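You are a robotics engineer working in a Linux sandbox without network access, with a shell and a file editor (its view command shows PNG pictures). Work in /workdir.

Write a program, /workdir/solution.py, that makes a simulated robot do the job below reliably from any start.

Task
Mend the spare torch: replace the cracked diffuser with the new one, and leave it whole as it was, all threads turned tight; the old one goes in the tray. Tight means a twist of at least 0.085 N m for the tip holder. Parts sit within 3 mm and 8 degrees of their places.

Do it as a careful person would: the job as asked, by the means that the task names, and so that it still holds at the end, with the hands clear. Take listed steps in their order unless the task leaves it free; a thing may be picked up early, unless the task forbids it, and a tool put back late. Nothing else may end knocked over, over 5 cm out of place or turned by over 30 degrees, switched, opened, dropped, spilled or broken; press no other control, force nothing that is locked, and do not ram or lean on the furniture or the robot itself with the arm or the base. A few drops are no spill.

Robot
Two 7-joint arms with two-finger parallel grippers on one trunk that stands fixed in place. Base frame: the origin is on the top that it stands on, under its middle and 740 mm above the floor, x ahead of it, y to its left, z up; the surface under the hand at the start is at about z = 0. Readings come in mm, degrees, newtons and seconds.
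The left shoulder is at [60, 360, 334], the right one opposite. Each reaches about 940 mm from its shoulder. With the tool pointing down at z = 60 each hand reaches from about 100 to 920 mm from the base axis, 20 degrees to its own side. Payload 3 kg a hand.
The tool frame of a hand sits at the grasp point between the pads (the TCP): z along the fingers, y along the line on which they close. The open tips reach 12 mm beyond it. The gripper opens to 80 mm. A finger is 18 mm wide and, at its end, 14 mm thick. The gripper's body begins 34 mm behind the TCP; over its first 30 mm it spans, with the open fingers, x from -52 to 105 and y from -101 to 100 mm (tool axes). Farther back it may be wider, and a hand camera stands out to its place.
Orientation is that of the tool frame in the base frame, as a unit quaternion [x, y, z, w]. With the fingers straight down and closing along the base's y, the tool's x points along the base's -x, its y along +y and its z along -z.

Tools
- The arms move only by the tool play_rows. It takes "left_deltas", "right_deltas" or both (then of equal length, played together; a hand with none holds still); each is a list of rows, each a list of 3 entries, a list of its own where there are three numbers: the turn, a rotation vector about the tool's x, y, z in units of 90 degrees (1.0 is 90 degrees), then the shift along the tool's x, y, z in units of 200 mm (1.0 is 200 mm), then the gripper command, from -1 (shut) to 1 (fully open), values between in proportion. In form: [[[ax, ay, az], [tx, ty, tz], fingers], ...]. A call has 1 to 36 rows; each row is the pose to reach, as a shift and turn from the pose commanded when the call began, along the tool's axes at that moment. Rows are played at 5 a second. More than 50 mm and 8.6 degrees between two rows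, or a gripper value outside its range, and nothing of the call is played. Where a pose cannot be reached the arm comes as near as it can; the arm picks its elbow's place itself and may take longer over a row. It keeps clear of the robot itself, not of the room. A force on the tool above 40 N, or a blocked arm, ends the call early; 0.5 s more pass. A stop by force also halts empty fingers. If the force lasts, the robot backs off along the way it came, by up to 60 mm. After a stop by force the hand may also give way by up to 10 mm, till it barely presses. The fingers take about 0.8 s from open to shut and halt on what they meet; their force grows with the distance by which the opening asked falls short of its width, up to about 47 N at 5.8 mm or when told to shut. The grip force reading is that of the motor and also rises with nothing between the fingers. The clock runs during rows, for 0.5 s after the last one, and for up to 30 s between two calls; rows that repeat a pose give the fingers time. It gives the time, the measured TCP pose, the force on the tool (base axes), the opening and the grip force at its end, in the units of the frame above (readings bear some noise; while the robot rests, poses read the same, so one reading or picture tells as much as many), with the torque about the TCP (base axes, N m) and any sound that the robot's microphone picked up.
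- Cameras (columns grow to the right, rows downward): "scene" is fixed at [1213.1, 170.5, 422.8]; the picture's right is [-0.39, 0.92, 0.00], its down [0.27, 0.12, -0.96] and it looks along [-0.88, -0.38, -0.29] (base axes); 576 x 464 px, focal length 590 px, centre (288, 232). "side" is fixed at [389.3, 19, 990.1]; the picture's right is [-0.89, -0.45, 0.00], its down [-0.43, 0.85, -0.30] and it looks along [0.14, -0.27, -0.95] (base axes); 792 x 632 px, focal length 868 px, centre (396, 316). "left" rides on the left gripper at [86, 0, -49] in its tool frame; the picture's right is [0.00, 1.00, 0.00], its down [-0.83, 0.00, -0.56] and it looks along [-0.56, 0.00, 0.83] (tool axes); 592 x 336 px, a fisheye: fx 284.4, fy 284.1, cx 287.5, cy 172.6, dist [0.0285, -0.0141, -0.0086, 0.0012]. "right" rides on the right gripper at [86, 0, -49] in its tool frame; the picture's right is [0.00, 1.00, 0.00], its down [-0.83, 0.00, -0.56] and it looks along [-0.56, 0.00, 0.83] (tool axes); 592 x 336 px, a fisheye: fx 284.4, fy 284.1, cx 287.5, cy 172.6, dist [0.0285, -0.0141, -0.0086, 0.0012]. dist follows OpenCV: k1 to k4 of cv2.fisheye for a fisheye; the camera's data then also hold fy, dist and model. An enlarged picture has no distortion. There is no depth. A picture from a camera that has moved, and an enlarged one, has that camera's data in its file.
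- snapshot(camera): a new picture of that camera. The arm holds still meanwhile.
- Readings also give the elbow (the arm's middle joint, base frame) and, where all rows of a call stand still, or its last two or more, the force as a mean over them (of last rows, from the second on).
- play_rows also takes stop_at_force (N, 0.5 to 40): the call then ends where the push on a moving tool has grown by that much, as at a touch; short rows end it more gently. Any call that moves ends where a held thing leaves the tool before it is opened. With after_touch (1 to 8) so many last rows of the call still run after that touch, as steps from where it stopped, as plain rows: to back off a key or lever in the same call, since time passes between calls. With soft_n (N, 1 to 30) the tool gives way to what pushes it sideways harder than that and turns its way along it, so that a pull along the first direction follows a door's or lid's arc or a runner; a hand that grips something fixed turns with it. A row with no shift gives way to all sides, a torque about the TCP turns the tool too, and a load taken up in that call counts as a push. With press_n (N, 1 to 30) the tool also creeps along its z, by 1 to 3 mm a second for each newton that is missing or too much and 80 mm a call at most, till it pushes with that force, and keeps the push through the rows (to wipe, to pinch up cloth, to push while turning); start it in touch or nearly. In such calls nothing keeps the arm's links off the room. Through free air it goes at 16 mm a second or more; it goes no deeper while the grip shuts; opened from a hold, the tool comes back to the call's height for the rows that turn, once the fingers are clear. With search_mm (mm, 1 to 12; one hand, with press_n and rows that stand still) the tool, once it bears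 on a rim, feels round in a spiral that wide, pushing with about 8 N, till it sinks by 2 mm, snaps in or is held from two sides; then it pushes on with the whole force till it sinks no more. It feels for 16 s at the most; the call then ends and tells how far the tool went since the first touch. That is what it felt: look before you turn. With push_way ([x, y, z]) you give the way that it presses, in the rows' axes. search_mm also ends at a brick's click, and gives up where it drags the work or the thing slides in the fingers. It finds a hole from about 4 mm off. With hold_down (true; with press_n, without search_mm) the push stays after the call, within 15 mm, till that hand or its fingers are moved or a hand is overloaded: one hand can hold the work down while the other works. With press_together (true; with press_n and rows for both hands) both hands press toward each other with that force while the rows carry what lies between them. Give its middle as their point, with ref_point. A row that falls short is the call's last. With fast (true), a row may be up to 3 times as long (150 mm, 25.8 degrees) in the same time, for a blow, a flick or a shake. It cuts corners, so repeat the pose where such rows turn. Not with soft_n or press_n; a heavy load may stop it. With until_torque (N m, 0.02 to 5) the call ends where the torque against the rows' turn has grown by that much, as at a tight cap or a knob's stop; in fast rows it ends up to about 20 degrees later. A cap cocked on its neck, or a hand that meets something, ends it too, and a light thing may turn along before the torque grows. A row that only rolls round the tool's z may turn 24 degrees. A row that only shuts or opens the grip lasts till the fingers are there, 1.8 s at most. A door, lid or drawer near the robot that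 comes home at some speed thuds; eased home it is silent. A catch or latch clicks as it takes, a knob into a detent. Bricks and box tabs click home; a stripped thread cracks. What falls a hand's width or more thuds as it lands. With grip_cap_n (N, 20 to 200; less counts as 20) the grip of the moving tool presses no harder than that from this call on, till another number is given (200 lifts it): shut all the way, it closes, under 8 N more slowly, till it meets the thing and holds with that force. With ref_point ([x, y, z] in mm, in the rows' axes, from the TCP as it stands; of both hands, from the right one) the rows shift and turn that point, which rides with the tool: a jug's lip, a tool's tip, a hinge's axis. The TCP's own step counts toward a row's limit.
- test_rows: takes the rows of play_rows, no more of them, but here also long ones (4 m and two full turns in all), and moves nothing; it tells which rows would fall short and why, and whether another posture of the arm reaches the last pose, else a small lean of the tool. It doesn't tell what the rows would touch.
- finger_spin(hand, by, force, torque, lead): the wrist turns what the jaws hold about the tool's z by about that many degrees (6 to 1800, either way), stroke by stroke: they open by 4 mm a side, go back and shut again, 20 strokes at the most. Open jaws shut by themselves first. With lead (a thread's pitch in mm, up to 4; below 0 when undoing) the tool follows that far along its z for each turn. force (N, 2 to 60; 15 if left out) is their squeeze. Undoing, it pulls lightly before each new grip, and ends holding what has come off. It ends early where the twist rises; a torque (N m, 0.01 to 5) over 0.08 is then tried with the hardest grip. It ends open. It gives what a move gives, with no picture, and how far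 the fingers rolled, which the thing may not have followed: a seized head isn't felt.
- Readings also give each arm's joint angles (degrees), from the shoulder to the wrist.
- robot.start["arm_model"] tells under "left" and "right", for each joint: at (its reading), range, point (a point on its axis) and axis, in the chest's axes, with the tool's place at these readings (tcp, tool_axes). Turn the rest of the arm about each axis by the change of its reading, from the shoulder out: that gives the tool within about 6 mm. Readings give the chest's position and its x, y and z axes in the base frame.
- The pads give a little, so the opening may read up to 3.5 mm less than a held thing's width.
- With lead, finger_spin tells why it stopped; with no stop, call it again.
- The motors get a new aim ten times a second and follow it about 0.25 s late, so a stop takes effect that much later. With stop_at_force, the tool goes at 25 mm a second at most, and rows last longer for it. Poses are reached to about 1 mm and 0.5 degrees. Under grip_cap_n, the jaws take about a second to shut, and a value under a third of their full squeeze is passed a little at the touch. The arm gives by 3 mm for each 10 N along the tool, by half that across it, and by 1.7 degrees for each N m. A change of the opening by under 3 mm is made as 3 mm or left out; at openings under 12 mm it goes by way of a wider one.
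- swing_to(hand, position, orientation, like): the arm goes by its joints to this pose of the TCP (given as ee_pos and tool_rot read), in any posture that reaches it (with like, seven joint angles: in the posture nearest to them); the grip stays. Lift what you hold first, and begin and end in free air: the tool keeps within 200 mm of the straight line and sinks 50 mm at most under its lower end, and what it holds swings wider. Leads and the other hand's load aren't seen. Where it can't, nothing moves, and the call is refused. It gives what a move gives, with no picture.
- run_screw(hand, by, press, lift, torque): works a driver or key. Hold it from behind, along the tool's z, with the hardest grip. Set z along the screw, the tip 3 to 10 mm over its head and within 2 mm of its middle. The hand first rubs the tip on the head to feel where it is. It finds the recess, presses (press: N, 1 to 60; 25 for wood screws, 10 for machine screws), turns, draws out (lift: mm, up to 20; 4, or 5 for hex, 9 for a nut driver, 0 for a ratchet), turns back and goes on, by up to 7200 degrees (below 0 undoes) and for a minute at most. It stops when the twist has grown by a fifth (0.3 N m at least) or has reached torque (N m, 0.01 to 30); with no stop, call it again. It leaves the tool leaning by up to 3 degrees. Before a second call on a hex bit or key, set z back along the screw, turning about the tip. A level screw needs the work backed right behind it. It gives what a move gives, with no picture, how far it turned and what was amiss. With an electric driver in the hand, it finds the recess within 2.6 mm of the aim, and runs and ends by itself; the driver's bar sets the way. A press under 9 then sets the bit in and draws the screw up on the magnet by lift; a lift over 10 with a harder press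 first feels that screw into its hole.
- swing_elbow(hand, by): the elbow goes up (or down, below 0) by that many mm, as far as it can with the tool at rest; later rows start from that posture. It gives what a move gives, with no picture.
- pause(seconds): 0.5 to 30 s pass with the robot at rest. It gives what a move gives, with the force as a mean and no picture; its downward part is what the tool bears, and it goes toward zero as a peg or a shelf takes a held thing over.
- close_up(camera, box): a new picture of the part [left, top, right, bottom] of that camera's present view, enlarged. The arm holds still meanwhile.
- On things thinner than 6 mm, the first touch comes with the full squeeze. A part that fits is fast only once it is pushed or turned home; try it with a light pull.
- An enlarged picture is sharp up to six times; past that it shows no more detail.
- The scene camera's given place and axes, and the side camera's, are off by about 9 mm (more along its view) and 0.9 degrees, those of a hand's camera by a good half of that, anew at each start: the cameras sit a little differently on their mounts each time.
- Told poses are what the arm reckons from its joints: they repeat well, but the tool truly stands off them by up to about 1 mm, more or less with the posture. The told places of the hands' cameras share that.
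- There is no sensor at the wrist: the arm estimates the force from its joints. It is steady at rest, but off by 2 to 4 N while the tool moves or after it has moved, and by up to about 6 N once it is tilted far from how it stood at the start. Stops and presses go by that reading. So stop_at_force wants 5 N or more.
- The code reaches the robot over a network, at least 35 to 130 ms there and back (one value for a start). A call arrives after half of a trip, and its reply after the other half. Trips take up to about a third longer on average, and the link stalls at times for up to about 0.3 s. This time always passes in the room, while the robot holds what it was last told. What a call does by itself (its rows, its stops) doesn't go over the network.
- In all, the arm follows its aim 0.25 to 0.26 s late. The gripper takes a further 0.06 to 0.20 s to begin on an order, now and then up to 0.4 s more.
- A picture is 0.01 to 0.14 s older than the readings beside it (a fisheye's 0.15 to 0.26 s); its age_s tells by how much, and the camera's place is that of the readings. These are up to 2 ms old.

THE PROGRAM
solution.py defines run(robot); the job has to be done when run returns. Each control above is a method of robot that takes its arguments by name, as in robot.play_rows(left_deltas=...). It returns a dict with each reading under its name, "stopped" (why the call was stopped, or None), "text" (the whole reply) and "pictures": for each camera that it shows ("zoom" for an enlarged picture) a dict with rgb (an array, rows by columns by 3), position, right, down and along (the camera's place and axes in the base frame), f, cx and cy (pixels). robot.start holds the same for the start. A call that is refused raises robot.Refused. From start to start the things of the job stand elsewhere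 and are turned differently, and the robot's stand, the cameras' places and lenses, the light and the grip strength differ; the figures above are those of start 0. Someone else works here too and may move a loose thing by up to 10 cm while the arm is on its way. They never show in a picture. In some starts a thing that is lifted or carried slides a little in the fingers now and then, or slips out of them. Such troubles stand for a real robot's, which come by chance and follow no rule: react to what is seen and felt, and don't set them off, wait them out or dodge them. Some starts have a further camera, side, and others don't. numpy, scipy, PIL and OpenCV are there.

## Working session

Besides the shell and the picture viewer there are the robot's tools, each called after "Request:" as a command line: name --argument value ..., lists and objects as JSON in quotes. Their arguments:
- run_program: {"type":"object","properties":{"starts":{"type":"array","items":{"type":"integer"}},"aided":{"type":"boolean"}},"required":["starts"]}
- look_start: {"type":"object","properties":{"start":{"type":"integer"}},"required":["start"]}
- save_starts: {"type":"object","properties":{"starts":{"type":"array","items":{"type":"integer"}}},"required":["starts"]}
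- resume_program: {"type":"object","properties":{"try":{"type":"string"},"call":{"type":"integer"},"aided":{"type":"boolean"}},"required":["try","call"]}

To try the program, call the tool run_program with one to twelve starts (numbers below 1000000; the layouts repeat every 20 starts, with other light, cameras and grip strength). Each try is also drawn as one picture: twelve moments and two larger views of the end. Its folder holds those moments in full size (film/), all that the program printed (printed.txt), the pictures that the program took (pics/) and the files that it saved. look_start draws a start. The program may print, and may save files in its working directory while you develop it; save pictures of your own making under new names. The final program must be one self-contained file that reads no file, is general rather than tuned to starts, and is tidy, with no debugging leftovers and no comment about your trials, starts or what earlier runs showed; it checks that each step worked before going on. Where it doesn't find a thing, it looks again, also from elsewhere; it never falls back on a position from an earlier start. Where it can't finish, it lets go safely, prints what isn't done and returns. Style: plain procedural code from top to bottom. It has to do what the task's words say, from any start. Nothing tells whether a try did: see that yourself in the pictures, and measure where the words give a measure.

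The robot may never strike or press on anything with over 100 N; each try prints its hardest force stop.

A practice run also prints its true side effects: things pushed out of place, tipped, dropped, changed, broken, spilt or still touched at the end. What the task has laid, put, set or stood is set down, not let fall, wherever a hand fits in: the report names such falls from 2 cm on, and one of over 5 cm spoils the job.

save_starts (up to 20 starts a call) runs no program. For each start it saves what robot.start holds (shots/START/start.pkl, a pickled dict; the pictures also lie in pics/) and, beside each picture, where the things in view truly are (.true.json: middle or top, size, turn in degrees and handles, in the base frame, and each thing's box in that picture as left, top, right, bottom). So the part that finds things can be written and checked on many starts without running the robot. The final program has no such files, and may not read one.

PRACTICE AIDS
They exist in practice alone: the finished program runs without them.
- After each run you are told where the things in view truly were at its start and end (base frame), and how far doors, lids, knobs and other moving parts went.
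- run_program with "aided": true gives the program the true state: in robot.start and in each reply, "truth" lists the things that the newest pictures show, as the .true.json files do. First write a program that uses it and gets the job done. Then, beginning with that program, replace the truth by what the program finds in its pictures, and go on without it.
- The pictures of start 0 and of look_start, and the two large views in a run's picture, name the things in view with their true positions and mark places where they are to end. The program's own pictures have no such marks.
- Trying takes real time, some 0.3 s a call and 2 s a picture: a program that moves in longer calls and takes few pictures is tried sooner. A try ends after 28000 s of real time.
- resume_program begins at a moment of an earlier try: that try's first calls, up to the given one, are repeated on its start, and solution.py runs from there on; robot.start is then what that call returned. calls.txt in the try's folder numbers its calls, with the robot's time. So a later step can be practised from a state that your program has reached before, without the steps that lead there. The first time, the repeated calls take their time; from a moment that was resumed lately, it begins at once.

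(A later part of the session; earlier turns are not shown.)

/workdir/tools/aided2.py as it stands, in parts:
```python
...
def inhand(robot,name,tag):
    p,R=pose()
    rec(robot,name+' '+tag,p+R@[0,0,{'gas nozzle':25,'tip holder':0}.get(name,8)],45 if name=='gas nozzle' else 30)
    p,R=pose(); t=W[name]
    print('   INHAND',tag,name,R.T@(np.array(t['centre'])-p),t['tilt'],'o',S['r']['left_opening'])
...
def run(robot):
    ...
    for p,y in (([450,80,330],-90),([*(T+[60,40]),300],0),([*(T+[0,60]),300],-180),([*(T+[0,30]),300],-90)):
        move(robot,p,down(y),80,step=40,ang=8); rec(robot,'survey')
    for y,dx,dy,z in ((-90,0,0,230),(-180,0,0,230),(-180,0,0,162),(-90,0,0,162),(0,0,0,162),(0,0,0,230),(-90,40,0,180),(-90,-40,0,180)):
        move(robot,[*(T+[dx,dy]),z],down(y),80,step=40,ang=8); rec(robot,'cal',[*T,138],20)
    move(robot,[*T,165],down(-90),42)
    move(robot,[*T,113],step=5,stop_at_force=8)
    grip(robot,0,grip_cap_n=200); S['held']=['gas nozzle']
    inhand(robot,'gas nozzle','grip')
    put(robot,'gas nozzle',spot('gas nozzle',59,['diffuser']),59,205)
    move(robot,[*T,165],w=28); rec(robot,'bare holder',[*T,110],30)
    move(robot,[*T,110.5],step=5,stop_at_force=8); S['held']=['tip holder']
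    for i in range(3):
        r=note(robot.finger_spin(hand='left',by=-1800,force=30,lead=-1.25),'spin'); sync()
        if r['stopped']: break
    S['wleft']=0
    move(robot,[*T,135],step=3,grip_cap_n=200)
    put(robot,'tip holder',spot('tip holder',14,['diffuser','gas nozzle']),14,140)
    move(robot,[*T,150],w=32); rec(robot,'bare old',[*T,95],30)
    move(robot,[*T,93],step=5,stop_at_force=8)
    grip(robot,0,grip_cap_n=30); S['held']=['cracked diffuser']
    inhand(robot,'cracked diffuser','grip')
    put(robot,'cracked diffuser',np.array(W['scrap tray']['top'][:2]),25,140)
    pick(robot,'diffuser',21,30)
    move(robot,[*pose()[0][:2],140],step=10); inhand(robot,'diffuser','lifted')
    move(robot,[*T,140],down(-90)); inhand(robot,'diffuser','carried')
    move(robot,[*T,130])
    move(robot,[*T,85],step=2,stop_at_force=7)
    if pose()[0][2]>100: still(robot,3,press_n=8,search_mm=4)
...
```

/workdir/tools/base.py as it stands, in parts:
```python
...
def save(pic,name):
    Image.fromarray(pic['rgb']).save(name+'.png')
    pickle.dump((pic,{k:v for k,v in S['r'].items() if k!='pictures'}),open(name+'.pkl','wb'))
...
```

```bash
cd /workdir; for s in 1 2 4 5 6 7; do echo "== $s"; grep -E "INHAND|MOVED|heard|left the|out of" runs/012_start$s/printed.txt | sed -E 's/ +/ /g; s/INHAND //' | awk '{printf "%s | ", substr($0,1,70)} END{print ""}' | sed 's/gas nozzle/N/g; s/tip holder/H/g; s/cracked diffuser/O/g; s/diffuser/D/g'; done; grep -n -A22 "PICK tip holder" runs/012_start5/printed.txt | cut -c1-200 | sed -E 's/z=\[[^]]*\] //; s/T=\[[^]]*\] //'
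```

```text
== 1
 grip N [ 0.18 -0.17 16.7 ] 0 o 24.7 |  ['heard: pop'] |  lifted N [ 0.18 0.13 16. ] 1 o 24.7 |  carried N [-0.05 -0. 16.8 ] 1 o 24.7 |  lifted H [ 0.15 0.65 -5.99] 1 o 13.4 |  carried H [-0.12 0.29 -5.3 ] 1 o 13.4 |  grip O [ 0.14 -0.09 8.9 ] 0 o 17.3 |  lifted O [0.44 0.31 8.7 ] 0 o 17.3 |  carried O [-0.52 -0.1 8.5 ] 0 o 17.3 |  grip D [1.08 0.29 8. ] 0 o 17.3 |  lifted D [0.67 0.39 8.2 ] 0 o 17.3 |  carried D [ 0.53 -0.42 8. ] 0 o 17.3 |  grip H [-0.77 0.39 -5.7 ] 0 o 13.2 |  lifted H [-0.77 -0.5 -5.3 ] 0 o 13.2 |  carried H [-1.27 -0.31 -5.51] 0 o 13.2 |  on stud H [-0.5 -0.3 -5.9] 0 o 13.2 |  grip N [-0.3 -0.15 17.1 ] 0 o 24.7 |  lifted N [-0.8 -0.85 16.7 ] 0 o 24.7 |  carried N [-0.4 -0.45 17.5 ] 0 o 24.7 |  ['the left tool went since the first touch: [0.8, 1.5, -5.2]', 'heard |  on N [-1.08 0.17 17.21] 1 o 24.7 | 
== 2
 grip N [ 0. 0.75 16.6 ] 1 o 24.6 |  ['heard: pop'] |  lifted N [-0.3 0.65 16.2 ] 1 o 24.6 |  carried N [-0.1 0.05 16.3 ] 1 o 24.6 |  lifted H [ 0. -0.6 -6. ] 1 o 13.3 |  carried H [-0.11 0.5 -5.7 ] 1 o 13.3 |  grip O [ 0.52 -0. 8.8 ] 0 o 17.4 |  lifted O [0.32 0.2 8.4 ] 0 o 17.4 |  carried O [0.81 0.06 9.2 ] 0 o 17.4 |  grip D [0.71 0.07 8.4 ] 0 o 17.3 |  lifted D [0.87 0.3 9. ] 0 o 17.3 |  carried D [0.96 0.61 8. ] 0 o 17.3 |  grip H [-0.31 0.63 -6.5 ] 0 o 13.3 |  lifted H [-0.3 0.62 -6.1 ] 0 o 13.3 |  carried H [-0.2 0.72 -6.3 ] 0 o 13.3 |  on stud H [-0.61 0.61 -6.4 ] 0 o 13.3 |  grip N [-0.15 0.15 17.1 ] 0 o 24.6 |  lifted N [-0.05 0.45 17. ] 0 o 24.6 |  carried N [ 0.5 0.15 16.9 ] 0 o 24.6 |  on N [ 0.78 0.03 16.91] 1 o 24.6 | 
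== 4
 grip N [ 0.75 -0. 17.8 ] 1 o 24.6 |  ['heard: pop'] |  lifted N [ 0.29 0.7 31.8 ] 1 o 23.2 |  carried N [-4.91 0.12 31.81] 15 o 23.2 |  lifted H [-0.62 -0.1 -3.4 ] 0 o 13.2 |  carried H [ 0.4 0.11 -3.7 ] 0 o 13.2 |  grip O [0.1 0.48 8.8 ] 0 o 17.4 |  lifted O [0.19 0.88 9. ] 0 o 17.4 |  carried O [ 0.34 -0.29 9.3 ] 0 o 16.9 |  grip D [ 0.14 -0.12 8.8 ] 0 o 16.9 |  lifted D [0.01 0.08 9.1 ] 0 o 16.9 |  carried D [-0.4 0.28 8.3 ] 0 o 16.9 |  grip H [ 0.61 1.08 -5.9 ] 1 o 13.2 |  lifted H [ 1.21 0.48 -5.8 ] 1 o 13.2 |  carried H [ 1.11 -0.02 -3.6 ] 0 o 13.2 |  on stud H [ 0.79 0.4 -3.7 ] 0 o 13.2 |  grip N [-0.27 0.32 17. ] 0 o 24.4 |  lifted N [-0.47 0.92 16.7 ] 0 o 24.4 |  carried N [-0.49 0.95 16.49] 0 o 23.9 |  ['the left tool went since the first touch: [-0.7, -1.1, -5.9]', 'hea |  on N [-0.04 0.81 15.9 ] 2 o 23.9 | 
== 5
 grip N [ 0.25 -0.3 17. ] 0 o 24.8 |  ['heard: pop'] |  lifted N [ 0.55 0. 16.8 ] 1 o 24.8 |  carried N [ 0.47 0.08 17.6 ] 1 o 24.8 |  lifted H [-0.06 0.42 -1.8 ] 0 o 13.5 |  carried H [0.29 0.6 0.9 ] 1 o 13.2 |  grip O [ 1.21 -0.41 8.4 ] 0 o 17.5 |  lifted O [ 1.81 -0.41 8.7 ] 0 o 17.5 |  carried O [ 1.87 -0.61 8.51] 0 o 17.5 |  grip D [-1.25 -0.17 9.21] 0 o 17.5 |  lifted D [-1.22 -0.62 8.91] 0 o 17.5 |  carried D [-1.08 0.52 9.1 ] 0 o 17.5 |  grip H [-0.3 -0.62 -5.8 ] 0 o 13.5 | [move[324.6 -9.7 135. ]] t=236.9 p=[324.2, -9.2, 134.9] yaw=-89.9 z=[- |  ['heard: thud'] |  lifted H [ 0.2 0.11 110.9 ] 0 o 0.0 |  carried H [ 80.57 -100.25 115.8 ] 0 o 0.0 |  on stud H [ 72.35 -102.05 96.79] 0 o 0.0 |  grip N [ 0.3 0.05 16.5 ] 0 o 24.8 |  lifted N [ 1.1 -0.7 37. ] 1 o 22.4 |  carried N [ 0.4 -1. 37.2] 1 o 22.4 |  ['the left tool went since the first touch: [-1.3, 1.7, -3.9]', 'hear |  on N [ 0.39 0.13 38.3 ] 1 o 22.4 | 
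== 6
 grip N [ 0.75 -0.05 17.5 ] 0 o 24.6 |  ['heard: pop'] |  lifted N [ 0.58 -0.12 17. ] 1 o 24.6 |  carried N [ 0.25 -0.35 17.4 ] 1 o 24.6 |  lifted H [ 0.12 0.55 -4.39] 1 o 13.5 |  carried H [-0.4 -0.71 -3.9 ] 1 o 13.5 |  grip O [-0.11 -0.39 8.8 ] 0 o 17.3 |  lifted O [-0.31 0.21 8.9 ] 0 o 17.3 |  carried O [-0.08 -0.55 8.6 ] 1 o 17.3 |  grip D [0.09 0.01 9.2 ] 0 o 17.3 |  lifted D [ 0.19 -0.19 8.7 ] 0 o 17.3 |  carried D [-1. -0.6 8.5] 0 o 17.3 |  grip H [ 0.7 0.1 -6.5] 0 o 13.2 |  lifted H [ 0.51 -0.31 -5.9 ] 0 o 13.2 |  carried H [ 1.11 0.09 -6.3 ] 0 o 13.2 |  on stud H [ 0.37 -0.19 -6.3 ] 0 o 13.2 |  grip N [ 0.82 0.22 17.1 ] 0 o 24.6 |  lifted N [ 0.42 0.02 16.6 ] 0 o 24.6 |  carried N [ 0.1 -0. 17.6] 0 o 24.6 |  ['the left tool went since the first touch: [-0.7, -0.6, -5.3]', 'hea |  on N [ 0.88 0.36 16.7 ] 1 o 24.6 | 
== 7
 grip N [ 0.52 -0.42 17. ] 0 o 24.6 |  ['heard: pop'] |  lifted N [ 0.22 0.38 16.9 ] 1 o 24.6 |  carried N [ 0.32 -0.62 16.5 ] 1 o 24.6 |  lifted H [-0.27 -0.18 1.5 ] 0 o 14.3 |  carried H [-0.6 -0.31 1.5 ] 1 o 14.3 |  grip O [0. 0.08 8.7 ] 0 o 17.3 |  lifted O [ 0. -0.02 8.3 ] 0 o 17.3 |  carried O [ 0.28 -0.2 8.5 ] 0 o 17.3 |  grip D [-0.3 -0.14 10.1 ] 0 o 17.3 |  lifted D [-0.5 0.16 10.1 ] 0 o 17.3 |  carried D [-0.54 -0.28 9.6 ] 0 o 17.3 |  grip H [-0.31 0.01 -5.9 ] 0 o 13.2 |  lifted H [-0.2 -0.28 -5.8 ] 0 o 13.2 |  carried H [-0.29 0.11 -5.4 ] 0 o 13.2 |  on stud H [-0.4 -0.18 -5.8 ] 0 o 13.2 |  grip N [-0.05 0. 17. ] 1 o 24.6 |  lifted N [ 0.05 -0.3 17.1 ] 1 o 24.6 |  carried N [ 0.75 0.7 16.6 ] 1 o 24.6 |  ['the left tool went since the first touch: [-0.2, -1.5, -4.9]', 'hea |  on N [ 1.3 0.06 16. ] 2 o 24.6 | 
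76:PICK tip holder [325. -10.] -90.0 25.0
77-[move[424.2 -89.4 165. ]] t=226.5 p=[423.9, -89.2, 165.3] yaw=-90.0 F=[-1.3, -0.3, 0.5] o=32.3 g=0.0 stop=None
78-[move[325. -10. 165.]] t=228.1 p=[324.3, -9.6, 165.3] yaw=-89.8 F=[0.7, 0.5, -1.5] o=40.3 g=0.0 stop=None
79-[move[325. -10.  64.]] t=229.5 p=[324.3, -9.6, 63.7] yaw=-89.9 F=[-1.8, 0.6, 0.1] o=40.3 g=0.1 stop=None
80-[move[325. -10.  14.]] t=232.2 p=[324.6, -9.7, 14.2] yaw=-89.9 F=[-1.7, -0.1, -0.9] o=40.3 g=0.0 stop=None
81-[grip] t=233.4 p=[324.6, -9.7, 14.2] yaw=-89.9 F=[-1.6, -0.1, -0.9] o=13.5 g=38.1 stop=None
82-   INHAND grip tip holder [-0.3  -0.62 -5.8 ] 0 o 13.5
83-[move[324.6  -9.7 135. ]] t=236.9 p=[324.2, -9.2, 134.9] yaw=-89.9 F=[0.6, 0.6, -0.1] o=0.0 g=26.7 stop=stopped in row 13 (left hand): the held thing left the
84-       ['heard: thud']
85-   INHAND lifted tip holder [  0.2    0.11 110.9 ] 0 o 0.0
86-[move[425. -90. 135.]] t=238.6 p=[424.9, -89.9, 135.0] yaw=-90.0 F=[-1.1, 0.3, -1.2] o=0.0 g=27.1 stop=None
87-   INHAND carried tip holder [  80.57 -100.25  115.8 ] 0 o 0.0
88-[move[425. -90. 124.]] t=239.4 p=[425.0, -90.2, 123.8] yaw=-89.9 F=[-1.1, -0.2, -0.3] o=0.0 g=26.6 stop=None
89-CHECKPOINT
90-[move[425. -90. 110.]] t=241.6 p=[424.7, -89.9, 116.5] yaw=-89.9 F=[-1.0, 1.1, 0.7] o=0.0 g=27.1 stop=stopped in row 8 (left hand): the force on the tool change
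91-[still] t=252.5 p=[425.5, -82.5, 116.5] yaw=-90.6 F=[-2.3, 0.5, 1.2] o=0.0 g=26.7 stop=stopped in row 3 (left hand): the force on the tool passed its limit at
92-       ['the left tool went since the first touch: [0.6, 7.3, 0.0]']
93-   INHAND on stud tip holder [  72.35 -102.05   96.79] 0 o 0.0
94-{'name': 'tip holder', 'centre': [324.0, -9.0, 20.0], 'size': [14.0, 16.0, 40.0], 'yaw': -180.0, 'tilt': 0, 'foot_top_z': [0.0, 40.0]}
95-[spin] t=254.6 p=[425.4, -82.9, 116.5] yaw=-90.6 F=[-2.1, 0.1, -0.3] o=0.0 g=27.1 stop=the jaws are shut, and hold nothing
96-       ['fingers rolled: 0.0', 'strokes: 0', 'stopped: the jaws are shut, and hold nothing']
97-{'name': 'tip holder', 'centre': [324.0, -9.0, 20.0], 'size': [14.0, 16.0, 40.0], 'yaw': -180.0, 'tilt': 0, 'foot_top_z': [0.0, 40.0]}
98-[move[425. -90. 165.]] t=255.6 p=[424.6, -89.7, 164.7] yaw=-90.6 F=[0.3, 1.1, -1.3] o=30.0 g=0.1 stop=None
```

```bash
cd /workdir; cat > tools/pm.py <<'EOF'
#!/usr/bin/env python3
import sys,pickle
from PIL import Image, ImageDraw
out=sys.argv[1]; cols=int(sys.argv[2]); sz=int(sys.argv[3]); fs=sys.argv[4:]
ims=[Image.fromarray(pickle.load(open(f,'rb'))[0]['rgb']) if f.endswith('pkl') else Image.open(f).convert('RGB') for f in fs]
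ims=[i.resize((sz,int(i.height*sz/i.width)),Image.LANCZOS) for i in ims]
w=sz; h=max(i.height for i in ims)
rows=(len(ims)+cols-1)//cols
M=Image.new('RGB',(w*cols,h*rows))
for k,(i,f) in enumerate(zip(ims,fs)):
    M.paste(i,((k%cols)*w,(k//cols)*h))
    ImageDraw.Draw(M).text(((k%cols)*w+3,(k//cols)*h+3),'/'.join(f.split('/')[1:])[4:-4],fill=(255,255,0))
M.save(out)
EOF
ls runs/012_start4/*.pkl | sed 's/.*\///' | tr '\n' ' '; python3 tools/pm.py /tmp/m.png 5 380 runs/012_start4/d1[345]*.pkl runs/012_start4/d1[789]*.pkl runs/012_start5/d1[89]*.pkl runs/012_start4/d2[12]*.pkl runs/012_start4/d2[6789]*.pkl runs/012_start4/d3[0145]*.pkl runs/012_start5/*nozzle_lifted*.pkl
```

```text
d01_survey.pkl d02_survey.pkl d03_survey.pkl d04_survey.pkl d05_cal.pkl d06_cal.pkl d07_cal.pkl d08_cal.pkl d09_cal.pkl d10_cal.pkl d11_cal.pkl d12_cal.pkl d13_gas_nozzle_grip.pkl d14_gas_nozzle_lifted.pkl d15_gas_nozzle_carried.pkl d16_gas_nozzle_put.pkl d17_bare_holder.pkl d18_tip_holder_lifted.pkl d19_tip_holder_carried.pkl d20_tip_holder_put.pkl d21_bare_old.pkl d22_cracked_diffuser_grip.pkl d23_cracked_diffuser_lifted.pkl d24_cracked_diffuser_carried.pkl d25_cracked_diffuser_put.pkl d26_diffuser_hover.pkl d27_diffuser_near.pkl d28_diffuser_open.pkl d29_diffuser_grip.pkl d30_diffuser_lifted.pkl d31_diffuser_carried.pkl d32_bare_new.pkl d33_tip_holder_hover.pkl d34_tip_holder_near.pkl d35_tip_holder_open.pkl d36_tip_holder_grip.pkl d37_tip_holder_lifted.pkl d38_tip_holder_carried.pkl d39_tip_holder_on_stud.pkl d40_screwed.pkl d41_gas_nozzle_hover.pkl d42_gas_nozzle_near.pkl d43_gas_nozzle_open.pkl d44_gas_nozzle_grip.pkl d45_gas_nozzle_lifted.pkl d46_gas_nozzle_carried.pkl d47_gas_nozzle_on.pkl d48_end.pkl d49_end.pkl 
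```

View /tmp/m.png

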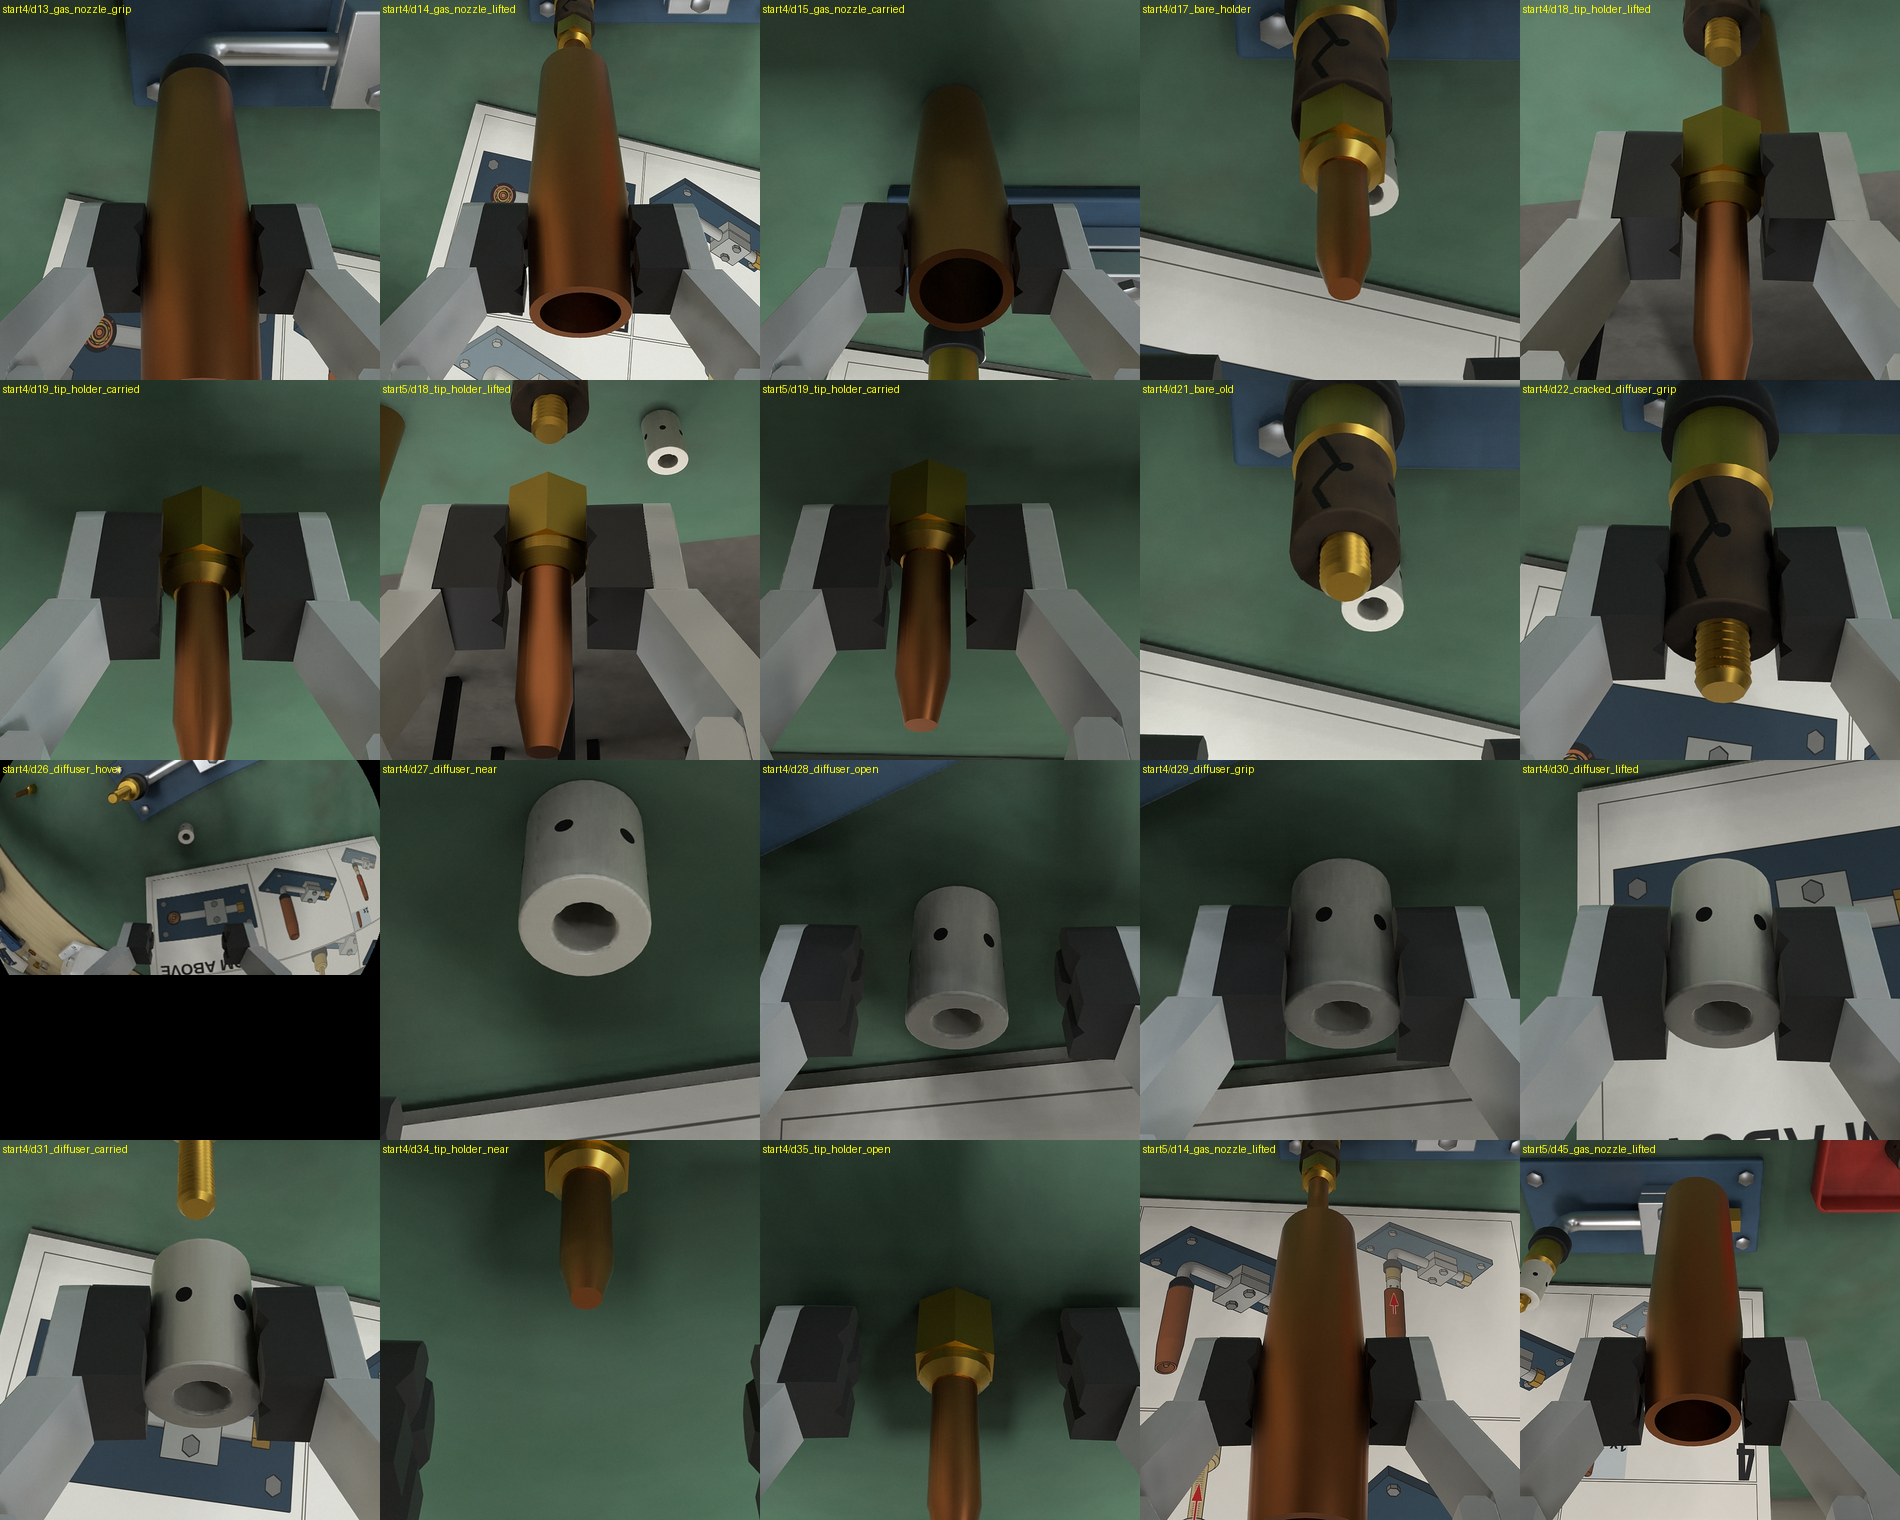

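```bash
cd /workdir && ls && ls tools && cat tools/base.py && cat tools/aided2.py
```

```text
pics
runs
shots
solution.py
start0
tools
aided1.py
aided2.py
base.py
mont.py
pm.py
import time, pickle
import numpy as np
from PIL import Image
from scipy.spatial.transform import Rotation as Rot
np.set_printoptions(precision=2, suppress=True, linewidth=200)
S={}
def note(r,tag=''):
    if 'left_ee_pos' in r:
        S['r']=r
        R=Rot.from_quat(r['left_tool_rot']).as_matrix()
        print(f"[{tag}] t={r['t']} p={r['left_ee_pos']} yaw={np.degrees(np.arctan2(-R[1,0],-R[0,0])):.1f} z={R[:2,2]*57.3} F={r['left_wrist_force']} T={r['left_wrist_torque']} o={r['left_opening']} g={r['left_finger_force']} stop={str(r['stopped'])[:90]}")
        extra=[l for l in r['text'].split('\n') if not l.startswith(('left_','right_','t:','chest','left joints allow','stops so far','stopped in','right joints allow'))]
        if extra: print('      ',extra)
    return r
def pose(hand='left'):
    r=S['r']; return np.array(r[hand+'_ee_pos']), Rot.from_quat(r[hand+'_tool_rot']).as_matrix()
def down(yaw,tilt=0):
    return (Rot.from_euler('z',yaw,degrees=True)*Rot.from_quat([0,1,0,0])*Rot.from_euler('y',tilt,degrees=True)).as_matrix()
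def gcmd(w): return float(np.clip(w/40-1,-1,1))
def sync(hand='left'): S['c'+hand]=pose(hand)
def move(robot,p,R=None,w=None,step=30,ang=7,hand='left',tag='move',hold=0,**kw):
    if 'c'+hand not in S: sync(hand)
    p0,R0=S['c'+hand]
    if R is None: R=R0
    if w is not None: S['w'+hand]=w
    g=gcmd(S.get('w'+hand,80))
    d=R0.T@(np.array(p,float)-p0); rv=Rot.from_matrix(R0.T@R).as_rotvec(degrees=True)
    n=int(max(1,np.ceil(np.linalg.norm(d)/step),np.ceil(np.linalg.norm(rv)/ang)))
    rows=[[list(rv*k/n/90),list(d*k/n/200),g] for k in range(1,n+1)]
    rows+=[rows[-1]]*hold
    r=note(robot.play_rows(**{hand+'_deltas':rows},**kw),tag+str(np.array(p,float)))
    S['c'+hand]=(np.array(p,float),R)
    if r['stopped'] or 'press_n' in kw or 'soft_n' in kw: sync(hand)
    return r
def grip(robot,w,n=1,hand='left',**kw):
    S['w'+hand]=w
    return note(robot.play_rows(**{hand+'_deltas':[[[0,0,0],[0,0,0],gcmd(w)]]*n},**kw),'grip')
def save(pic,name):
    Image.fromarray(pic['rgb']).save(name+'.png')
    pickle.dump((pic,{k:v for k,v in S['r'].items() if k!='pictures'}),open(name+'.pkl','wb'))
def snap(robot,cam,name):
    r=robot.snapshot(camera=cam); save(r['pictures'][cam],name); return r['pictures'][cam]
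def zoom(robot,cam,box,name):
    r=robot.close_up(camera=cam,box=[float(b) for b in box]); save(r['pictures']['zoom'],name); return r['pictures']['zoom']
def proj(pic,P):
    d=np.array(P,float)-pic['position']; x,y,z=d@pic['right'],d@pic['down'],d@pic['along']
    if pic.get('model')=='fisheye':
        r=np.hypot(x,y); th=np.arctan2(r,z); k=pic['dist']
        td=th*(1+k[0]*th**2+k[1]*th**4+k[2]*th**6+k[3]*th**8)
        return np.array([pic['cx']+pic['f']*td*x/r,pic['cy']+pic['fy']*td*y/r])
    return np.array([pic['cx']+pic['f']*x/z,pic['cy']+pic.get('fy',pic['f'])*y/z])
def zoomat(robot,cam,P,half,name):
    pic=dict(robot.start['pictures'][cam]) if cam in robot.start['pictures'] else None
    if pic is None: pic=robot.snapshot(camera=cam)['pictures'][cam]
    if cam in('left','right'):
        p,R=pose(cam)
        pic['position']=p+R@[86,0,-49]; pic['right']=R@[0,1,0]; pic['down']=R@[-.8276,0,-.5613]; pic['along']=R@[-.5613,0,.8276]
    c=proj(pic,P); h=pic['f']*half/np.linalg.norm(np.array(P)-pic['position'])
    H,W=pic['rgb'].shape[:2]
    return zoom(robot,cam,[max(0,c[0]-h),max(0,c[1]-h),min(W,c[0]+h),min(H,c[1]+h)],name)
def truth(r,name):
    for t in r['truth']:
        if t['name']==name: return t
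def show(robot,cam='scene'):
    r=robot.snapshot(camera=cam)
    print('   TRUTH',[(t['name'],t['centre'],t['yaw'],t['tilt']) for t in r['truth'] if t['name'] in('diffuser','cracked diffuser','tip holder','gas nozzle')])
def resume(robot,w):
    note(robot.pause(seconds=.5)); S['wleft']=w
    robot.start.setdefault('pictures',{})
    robot.start['pictures']['scene']=robot.snapshot(camera='scene')['pictures']['scene']
    robot.start['pictures']['left']=robot.snapshot(camera='left')['pictures']['left']
def tr(r):
    print('   TRUTH',[(t['name'],t['centre'],t['yaw'],t['tilt']) for t in r.get('truth',[]) if t['name'] in('diffuser','cracked diffuser','tip holder','gas nozzle')])
def fine(robot,p,R=None,tol=0.4):
    p=np.array(p,float)
    for i in range(4):
        e=p-pose()[0]
        if np.linalg.norm(e[:2])<tol and abs(e[2])<0.8: break
        move(robot,S['cleft'][0]+e*0.7,R,tag='fine')
def still(robot,n,**kw):
    r=note(robot.play_rows(left_deltas=[[[0,0,0],[0,0,0],gcmd(S['wleft'])]]*n,**kw),'still'); sync(); return r
def boxpts(x0,x1,y0,y1,z,s=12):
    xs=np.linspace(x0,x1,int((x1-x0)/s)+2); ys=np.linspace(y0,y1,int((y1-y0)/s)+2)
    return [(x,y,z) for x in xs for y in ys]
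HAND=np.array(boxpts(-26,26,-101,101,-34)+boxpts(-33,33,-103,103,-65)+boxpts(-52,-26,-17,17,-34)+boxpts(62,105,-22,22,-34)+boxpts(26,62,-8,8,-60)+boxpts(-9,9,-35,35,12,6))
def posts(tr,skip):
    P=[]
    for t in tr.values():
        n=t['name']
        if n==skip or n=='scrap tray': continue
        c=np.array(t['centre']); 
        if n=='leaflet':
            Rz=Rot.from_euler('z',t['yaw']+180,degrees=True).as_matrix()[:2,:2]
            for a in np.linspace(-210,210,43):
                for b in np.linspace(0,1,20):
                    P.append([*(c[:2]+Rz@[a,96-134*b]),5,265*b+10])
        elif n=='tray':
            for x,y,z in boxpts(-55,55,-42,42,0): P.append([c[0]+x,c[1]+y,3,24])
        else: P.append([c[0],c[1],max(t['size'][:2])/2,t['foot_top_z'][1]])
    T=S['T']
    P.append([*T,13,72]);P.append([*T,4,105])
    for x,y,z in boxpts(-30,120,-35,35,0): P.append([T[0]+x,T[1]+y,3,12])
    for x,y,z in boxpts(0,110,-20,20,0): P.append([T[0]+x,T[1]+y,3,38])
    return np.array(P)
def clearance(P,p,yaw):
    h=HAND@down(yaw).T+p
    P=P[np.linalg.norm(P[:,:2]-p[:2],axis=1)<170]
    d=np.linalg.norm(h[:,None,:2]-P[None,:,:2],axis=2)-P[None,:,2]
    dz=h[:,None,2]-P[None,:,3]
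    return np.where(dz>0,np.hypot(np.maximum(d,0),dz*2),d).min() if len(P) else 99
def bestyaw(P,p,yaws=np.arange(-210,91,15)):
    sc=[min(clearance(P,np.array(p),y),25)-abs(y+90)*0.03 for y in yaws]
    k=int(np.argmax(sc)); return yaws[k],sc[k]
W={}
def upd(r):
    for t in r.get('truth',[]):
        if t['name'] in W and 'centre' in t and t['name'] not in S.get('held',()) and np.linalg.norm(np.array(t['centre'])-W[t['name']]['centre'])>4: print('   MOVED',t['name'],W[t['name']]['centre'],t['centre'],t['tilt'])
        W[t['name']]=t
    return r
def look(robot): upd(robot.snapshot(camera='left'))
N=[0]
def rec(robot,tag,P=None,half=25):
    N[0]+=1; name=f'd{N[0]:02d}_'+tag.replace(' ','_')
    if P is None: r=robot.snapshot(camera='left'); pic=r['pictures']['left']
    else:
        pic=dict(robot.start['pictures']['left']); p,R=pose()
        pic['position']=p+R@[86,0,-49]; pic['right']=R@[0,1,0]; pic['down']=R@[-.8276,0,-.5613]; pic['along']=R@[-.5613,0,.8276]
        c=proj(pic,P); h=pic['f']*half/np.linalg.norm(np.array(P)-pic['position']); H,Wd=pic['rgb'].shape[:2]
        r=robot.close_up(camera='left',box=[float(v) for v in (max(0,c[0]-h),max(0,c[1]-h),min(Wd,c[0]+h),min(H,c[1]+h))]); pic=r['pictures']['zoom']
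    upd(r)
    pickle.dump((pic,{k:v for k,v in S['r'].items() if k not in('pictures','truth')},dict(W)),open(name+'.pkl','wb'))
def inhand(robot,name,tag):
    p,R=pose()
    rec(robot,name+' '+tag,p+R@[0,0,{'gas nozzle':25,'tip holder':0}.get(name,8)],45 if name=='gas nozzle' else 30)
    p,R=pose(); t=W[name]
    print('   INHAND',tag,name,R.T@(np.array(t['centre'])-p),t['tilt'],'o',S['r']['left_opening'])
def pick(robot,name,zg,cap,yaws=None):
    for i in range(4):
        c=np.array(W[name]['centre'][:2])
        yaw,sc=bestyaw(posts(W,name),[*c,zg]) if yaws is None else bestyaw(posts(W,name),[*c,zg],yaws)
        print('PICK',name,c,yaw,sc)
        move(robot,[*pose()[0][:2],max(pose()[0][2],165)])
        move(robot,[*c,165],down(yaw),40); rec(robot,name+' hover')
        if np.linalg.norm(c-W[name]['centre'][:2])>1.5: continue
        move(robot,[*c,zg+50]); rec(robot,name+' near',[*c,W[name]['foot_top_z'][1]],25)
        if np.linalg.norm(c-W[name]['centre'][:2])>1.5: continue
        move(robot,[*c,zg],step=5,stop_at_force=8); rec(robot,name+' open',[*c,zg-10],35)
        if np.linalg.norm(c-W[name]['centre'][:2])>1.5: continue
        break
    grip(robot,0,grip_cap_n=cap); S['held']=[name]
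    inhand(robot,name,'grip')
def spot(name,zg,others):
    T=S['T']; P=posts(W,name); best=None
    for dx in range(-140,150,20):
        for dy in range(60,141,20):
            c=T+[dx,dy]
            if min(np.linalg.norm(c-W[o]['centre'][:2]) for o in others)<(125 if name=='gas nozzle' else 70): continue
            sc=min(clearance(P,np.array([*c,zg]),-90),25)-0.05*np.hypot(dx,dy-90)
            if best is None or sc>best[0]: best=(sc,c)
    print('SPOT',name,best); return best[1]
def put(robot,name,c,zg,zt):
    move(robot,[*pose()[0][:2],zt],step=10)
    inhand(robot,name,'lifted')
    move(robot,[*c,zt],down(-90))
    move(robot,[*c,zg+15])
    inhand(robot,name,'carried')
    move(robot,[*c,zg-8],step=2,stop_at_force=6)
    grip(robot,42); upd(S['r']); S['held']=[]
    move(robot,[*c,165]); rec(robot,name+' put'); print('   PUT',W[name])
def run(robot):
    note(robot.start); upd(robot.start)
    move(robot,[330,-400,480],down(0),hand='right')
    T=S['T']=np.array(W['gas nozzle']['centre'][:2])
    for p,y in (([450,80,330],-90),([*(T+[60,40]),300],0),([*(T+[0,60]),300],-180),([*(T+[0,30]),300],-90)):
        move(robot,p,down(y),80,step=40,ang=8); rec(robot,'survey')
    for y,dx,dy,z in ((-90,0,0,230),(-180,0,0,230),(-180,0,0,162),(-90,0,0,162),(0,0,0,162),(0,0,0,230),(-90,40,0,180),(-90,-40,0,180)):
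        move(robot,[*(T+[dx,dy]),z],down(y),80,step=40,ang=8); rec(robot,'cal',[*T,138],20)
    move(robot,[*T,165],down(-90),42)
    move(robot,[*T,113],step=5,stop_at_force=8)
    grip(robot,0,grip_cap_n=200); S['held']=['gas nozzle']
    inhand(robot,'gas nozzle','grip')
    put(robot,'gas nozzle',spot('gas nozzle',59,['diffuser']),59,205)
    move(robot,[*T,165],w=28); rec(robot,'bare holder',[*T,110],30)
    move(robot,[*T,110.5],step=5,stop_at_force=8); S['held']=['tip holder']
    for i in range(3):
        r=note(robot.finger_spin(hand='left',by=-1800,force=30,lead=-1.25),'spin'); sync()
        if r['stopped']: break
    S['wleft']=0
    move(robot,[*T,135],step=3,grip_cap_n=200)
    put(robot,'tip holder',spot('tip holder',14,['diffuser','gas nozzle']),14,140)
    move(robot,[*T,150],w=32); rec(robot,'bare old',[*T,95],30)
    move(robot,[*T,93],step=5,stop_at_force=8)
    grip(robot,0,grip_cap_n=30); S['held']=['cracked diffuser']
    inhand(robot,'cracked diffuser','grip')
    put(robot,'cracked diffuser',np.array(W['scrap tray']['top'][:2]),25,140)
    pick(robot,'diffuser',21,30)
    move(robot,[*pose()[0][:2],140],step=10); inhand(robot,'diffuser','lifted')
    move(robot,[*T,140],down(-90)); inhand(robot,'diffuser','carried')
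    move(robot,[*T,130])
    move(robot,[*T,85],step=2,stop_at_force=7)
    if pose()[0][2]>100: still(robot,3,press_n=8,search_mm=4)
    grip(robot,32); look(robot); S['held']=[]
    move(robot,[*T,150]); rec(robot,'bare new',[*T,95],30); print('   PUT',W['diffuser'])
    y0=(W['tip holder']['yaw']+90+30)%60-30
    pick(robot,'tip holder',14,200,np.arange(y0-180,y0+61,60))
    move(robot,[*pose()[0][:2],135],step=10); inhand(robot,'tip holder','lifted')
    move(robot,[*T,135],down(-90)); inhand(robot,'tip holder','carried')
    move(robot,[*T,124])
    print('CHECKPOINT')
    move(robot,[*T,110],step=1.5,stop_at_force=6)
    still(robot,3,press_n=6,search_mm=3); inhand(robot,'tip holder','on stud'); print(W['tip holder'])
    for i in range(3):
        r=note(robot.finger_spin(hand='left',by=1800,force=30,lead=1.25,torque=0.15),'spin'); sync(); look(robot); print(W['tip holder'])
        if r['stopped']: break
    S['wleft']=30; S['held']=[]
    move(robot,[*T,165],w=30); rec(robot,'screwed',[*T,110],30)
    pick(robot,'gas nozzle',59,200)
    move(robot,[*pose()[0][:2],205],step=10); inhand(robot,'gas nozzle','lifted')
    move(robot,[*T,205],down(-90)); inhand(robot,'gas nozzle','carried')
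    move(robot,[*T,100],step=3,stop_at_force=8)
    still(robot,3,press_n=15,search_mm=3); inhand(robot,'gas nozzle','on'); print(W['gas nozzle'])
    grip(robot,42); S['held']=[]
    move(robot,[*T,162]); rec(robot,'end',[*T,138],20); move(robot,[*T,250]); rec(robot,'end');print(W['gas nozzle'])
```

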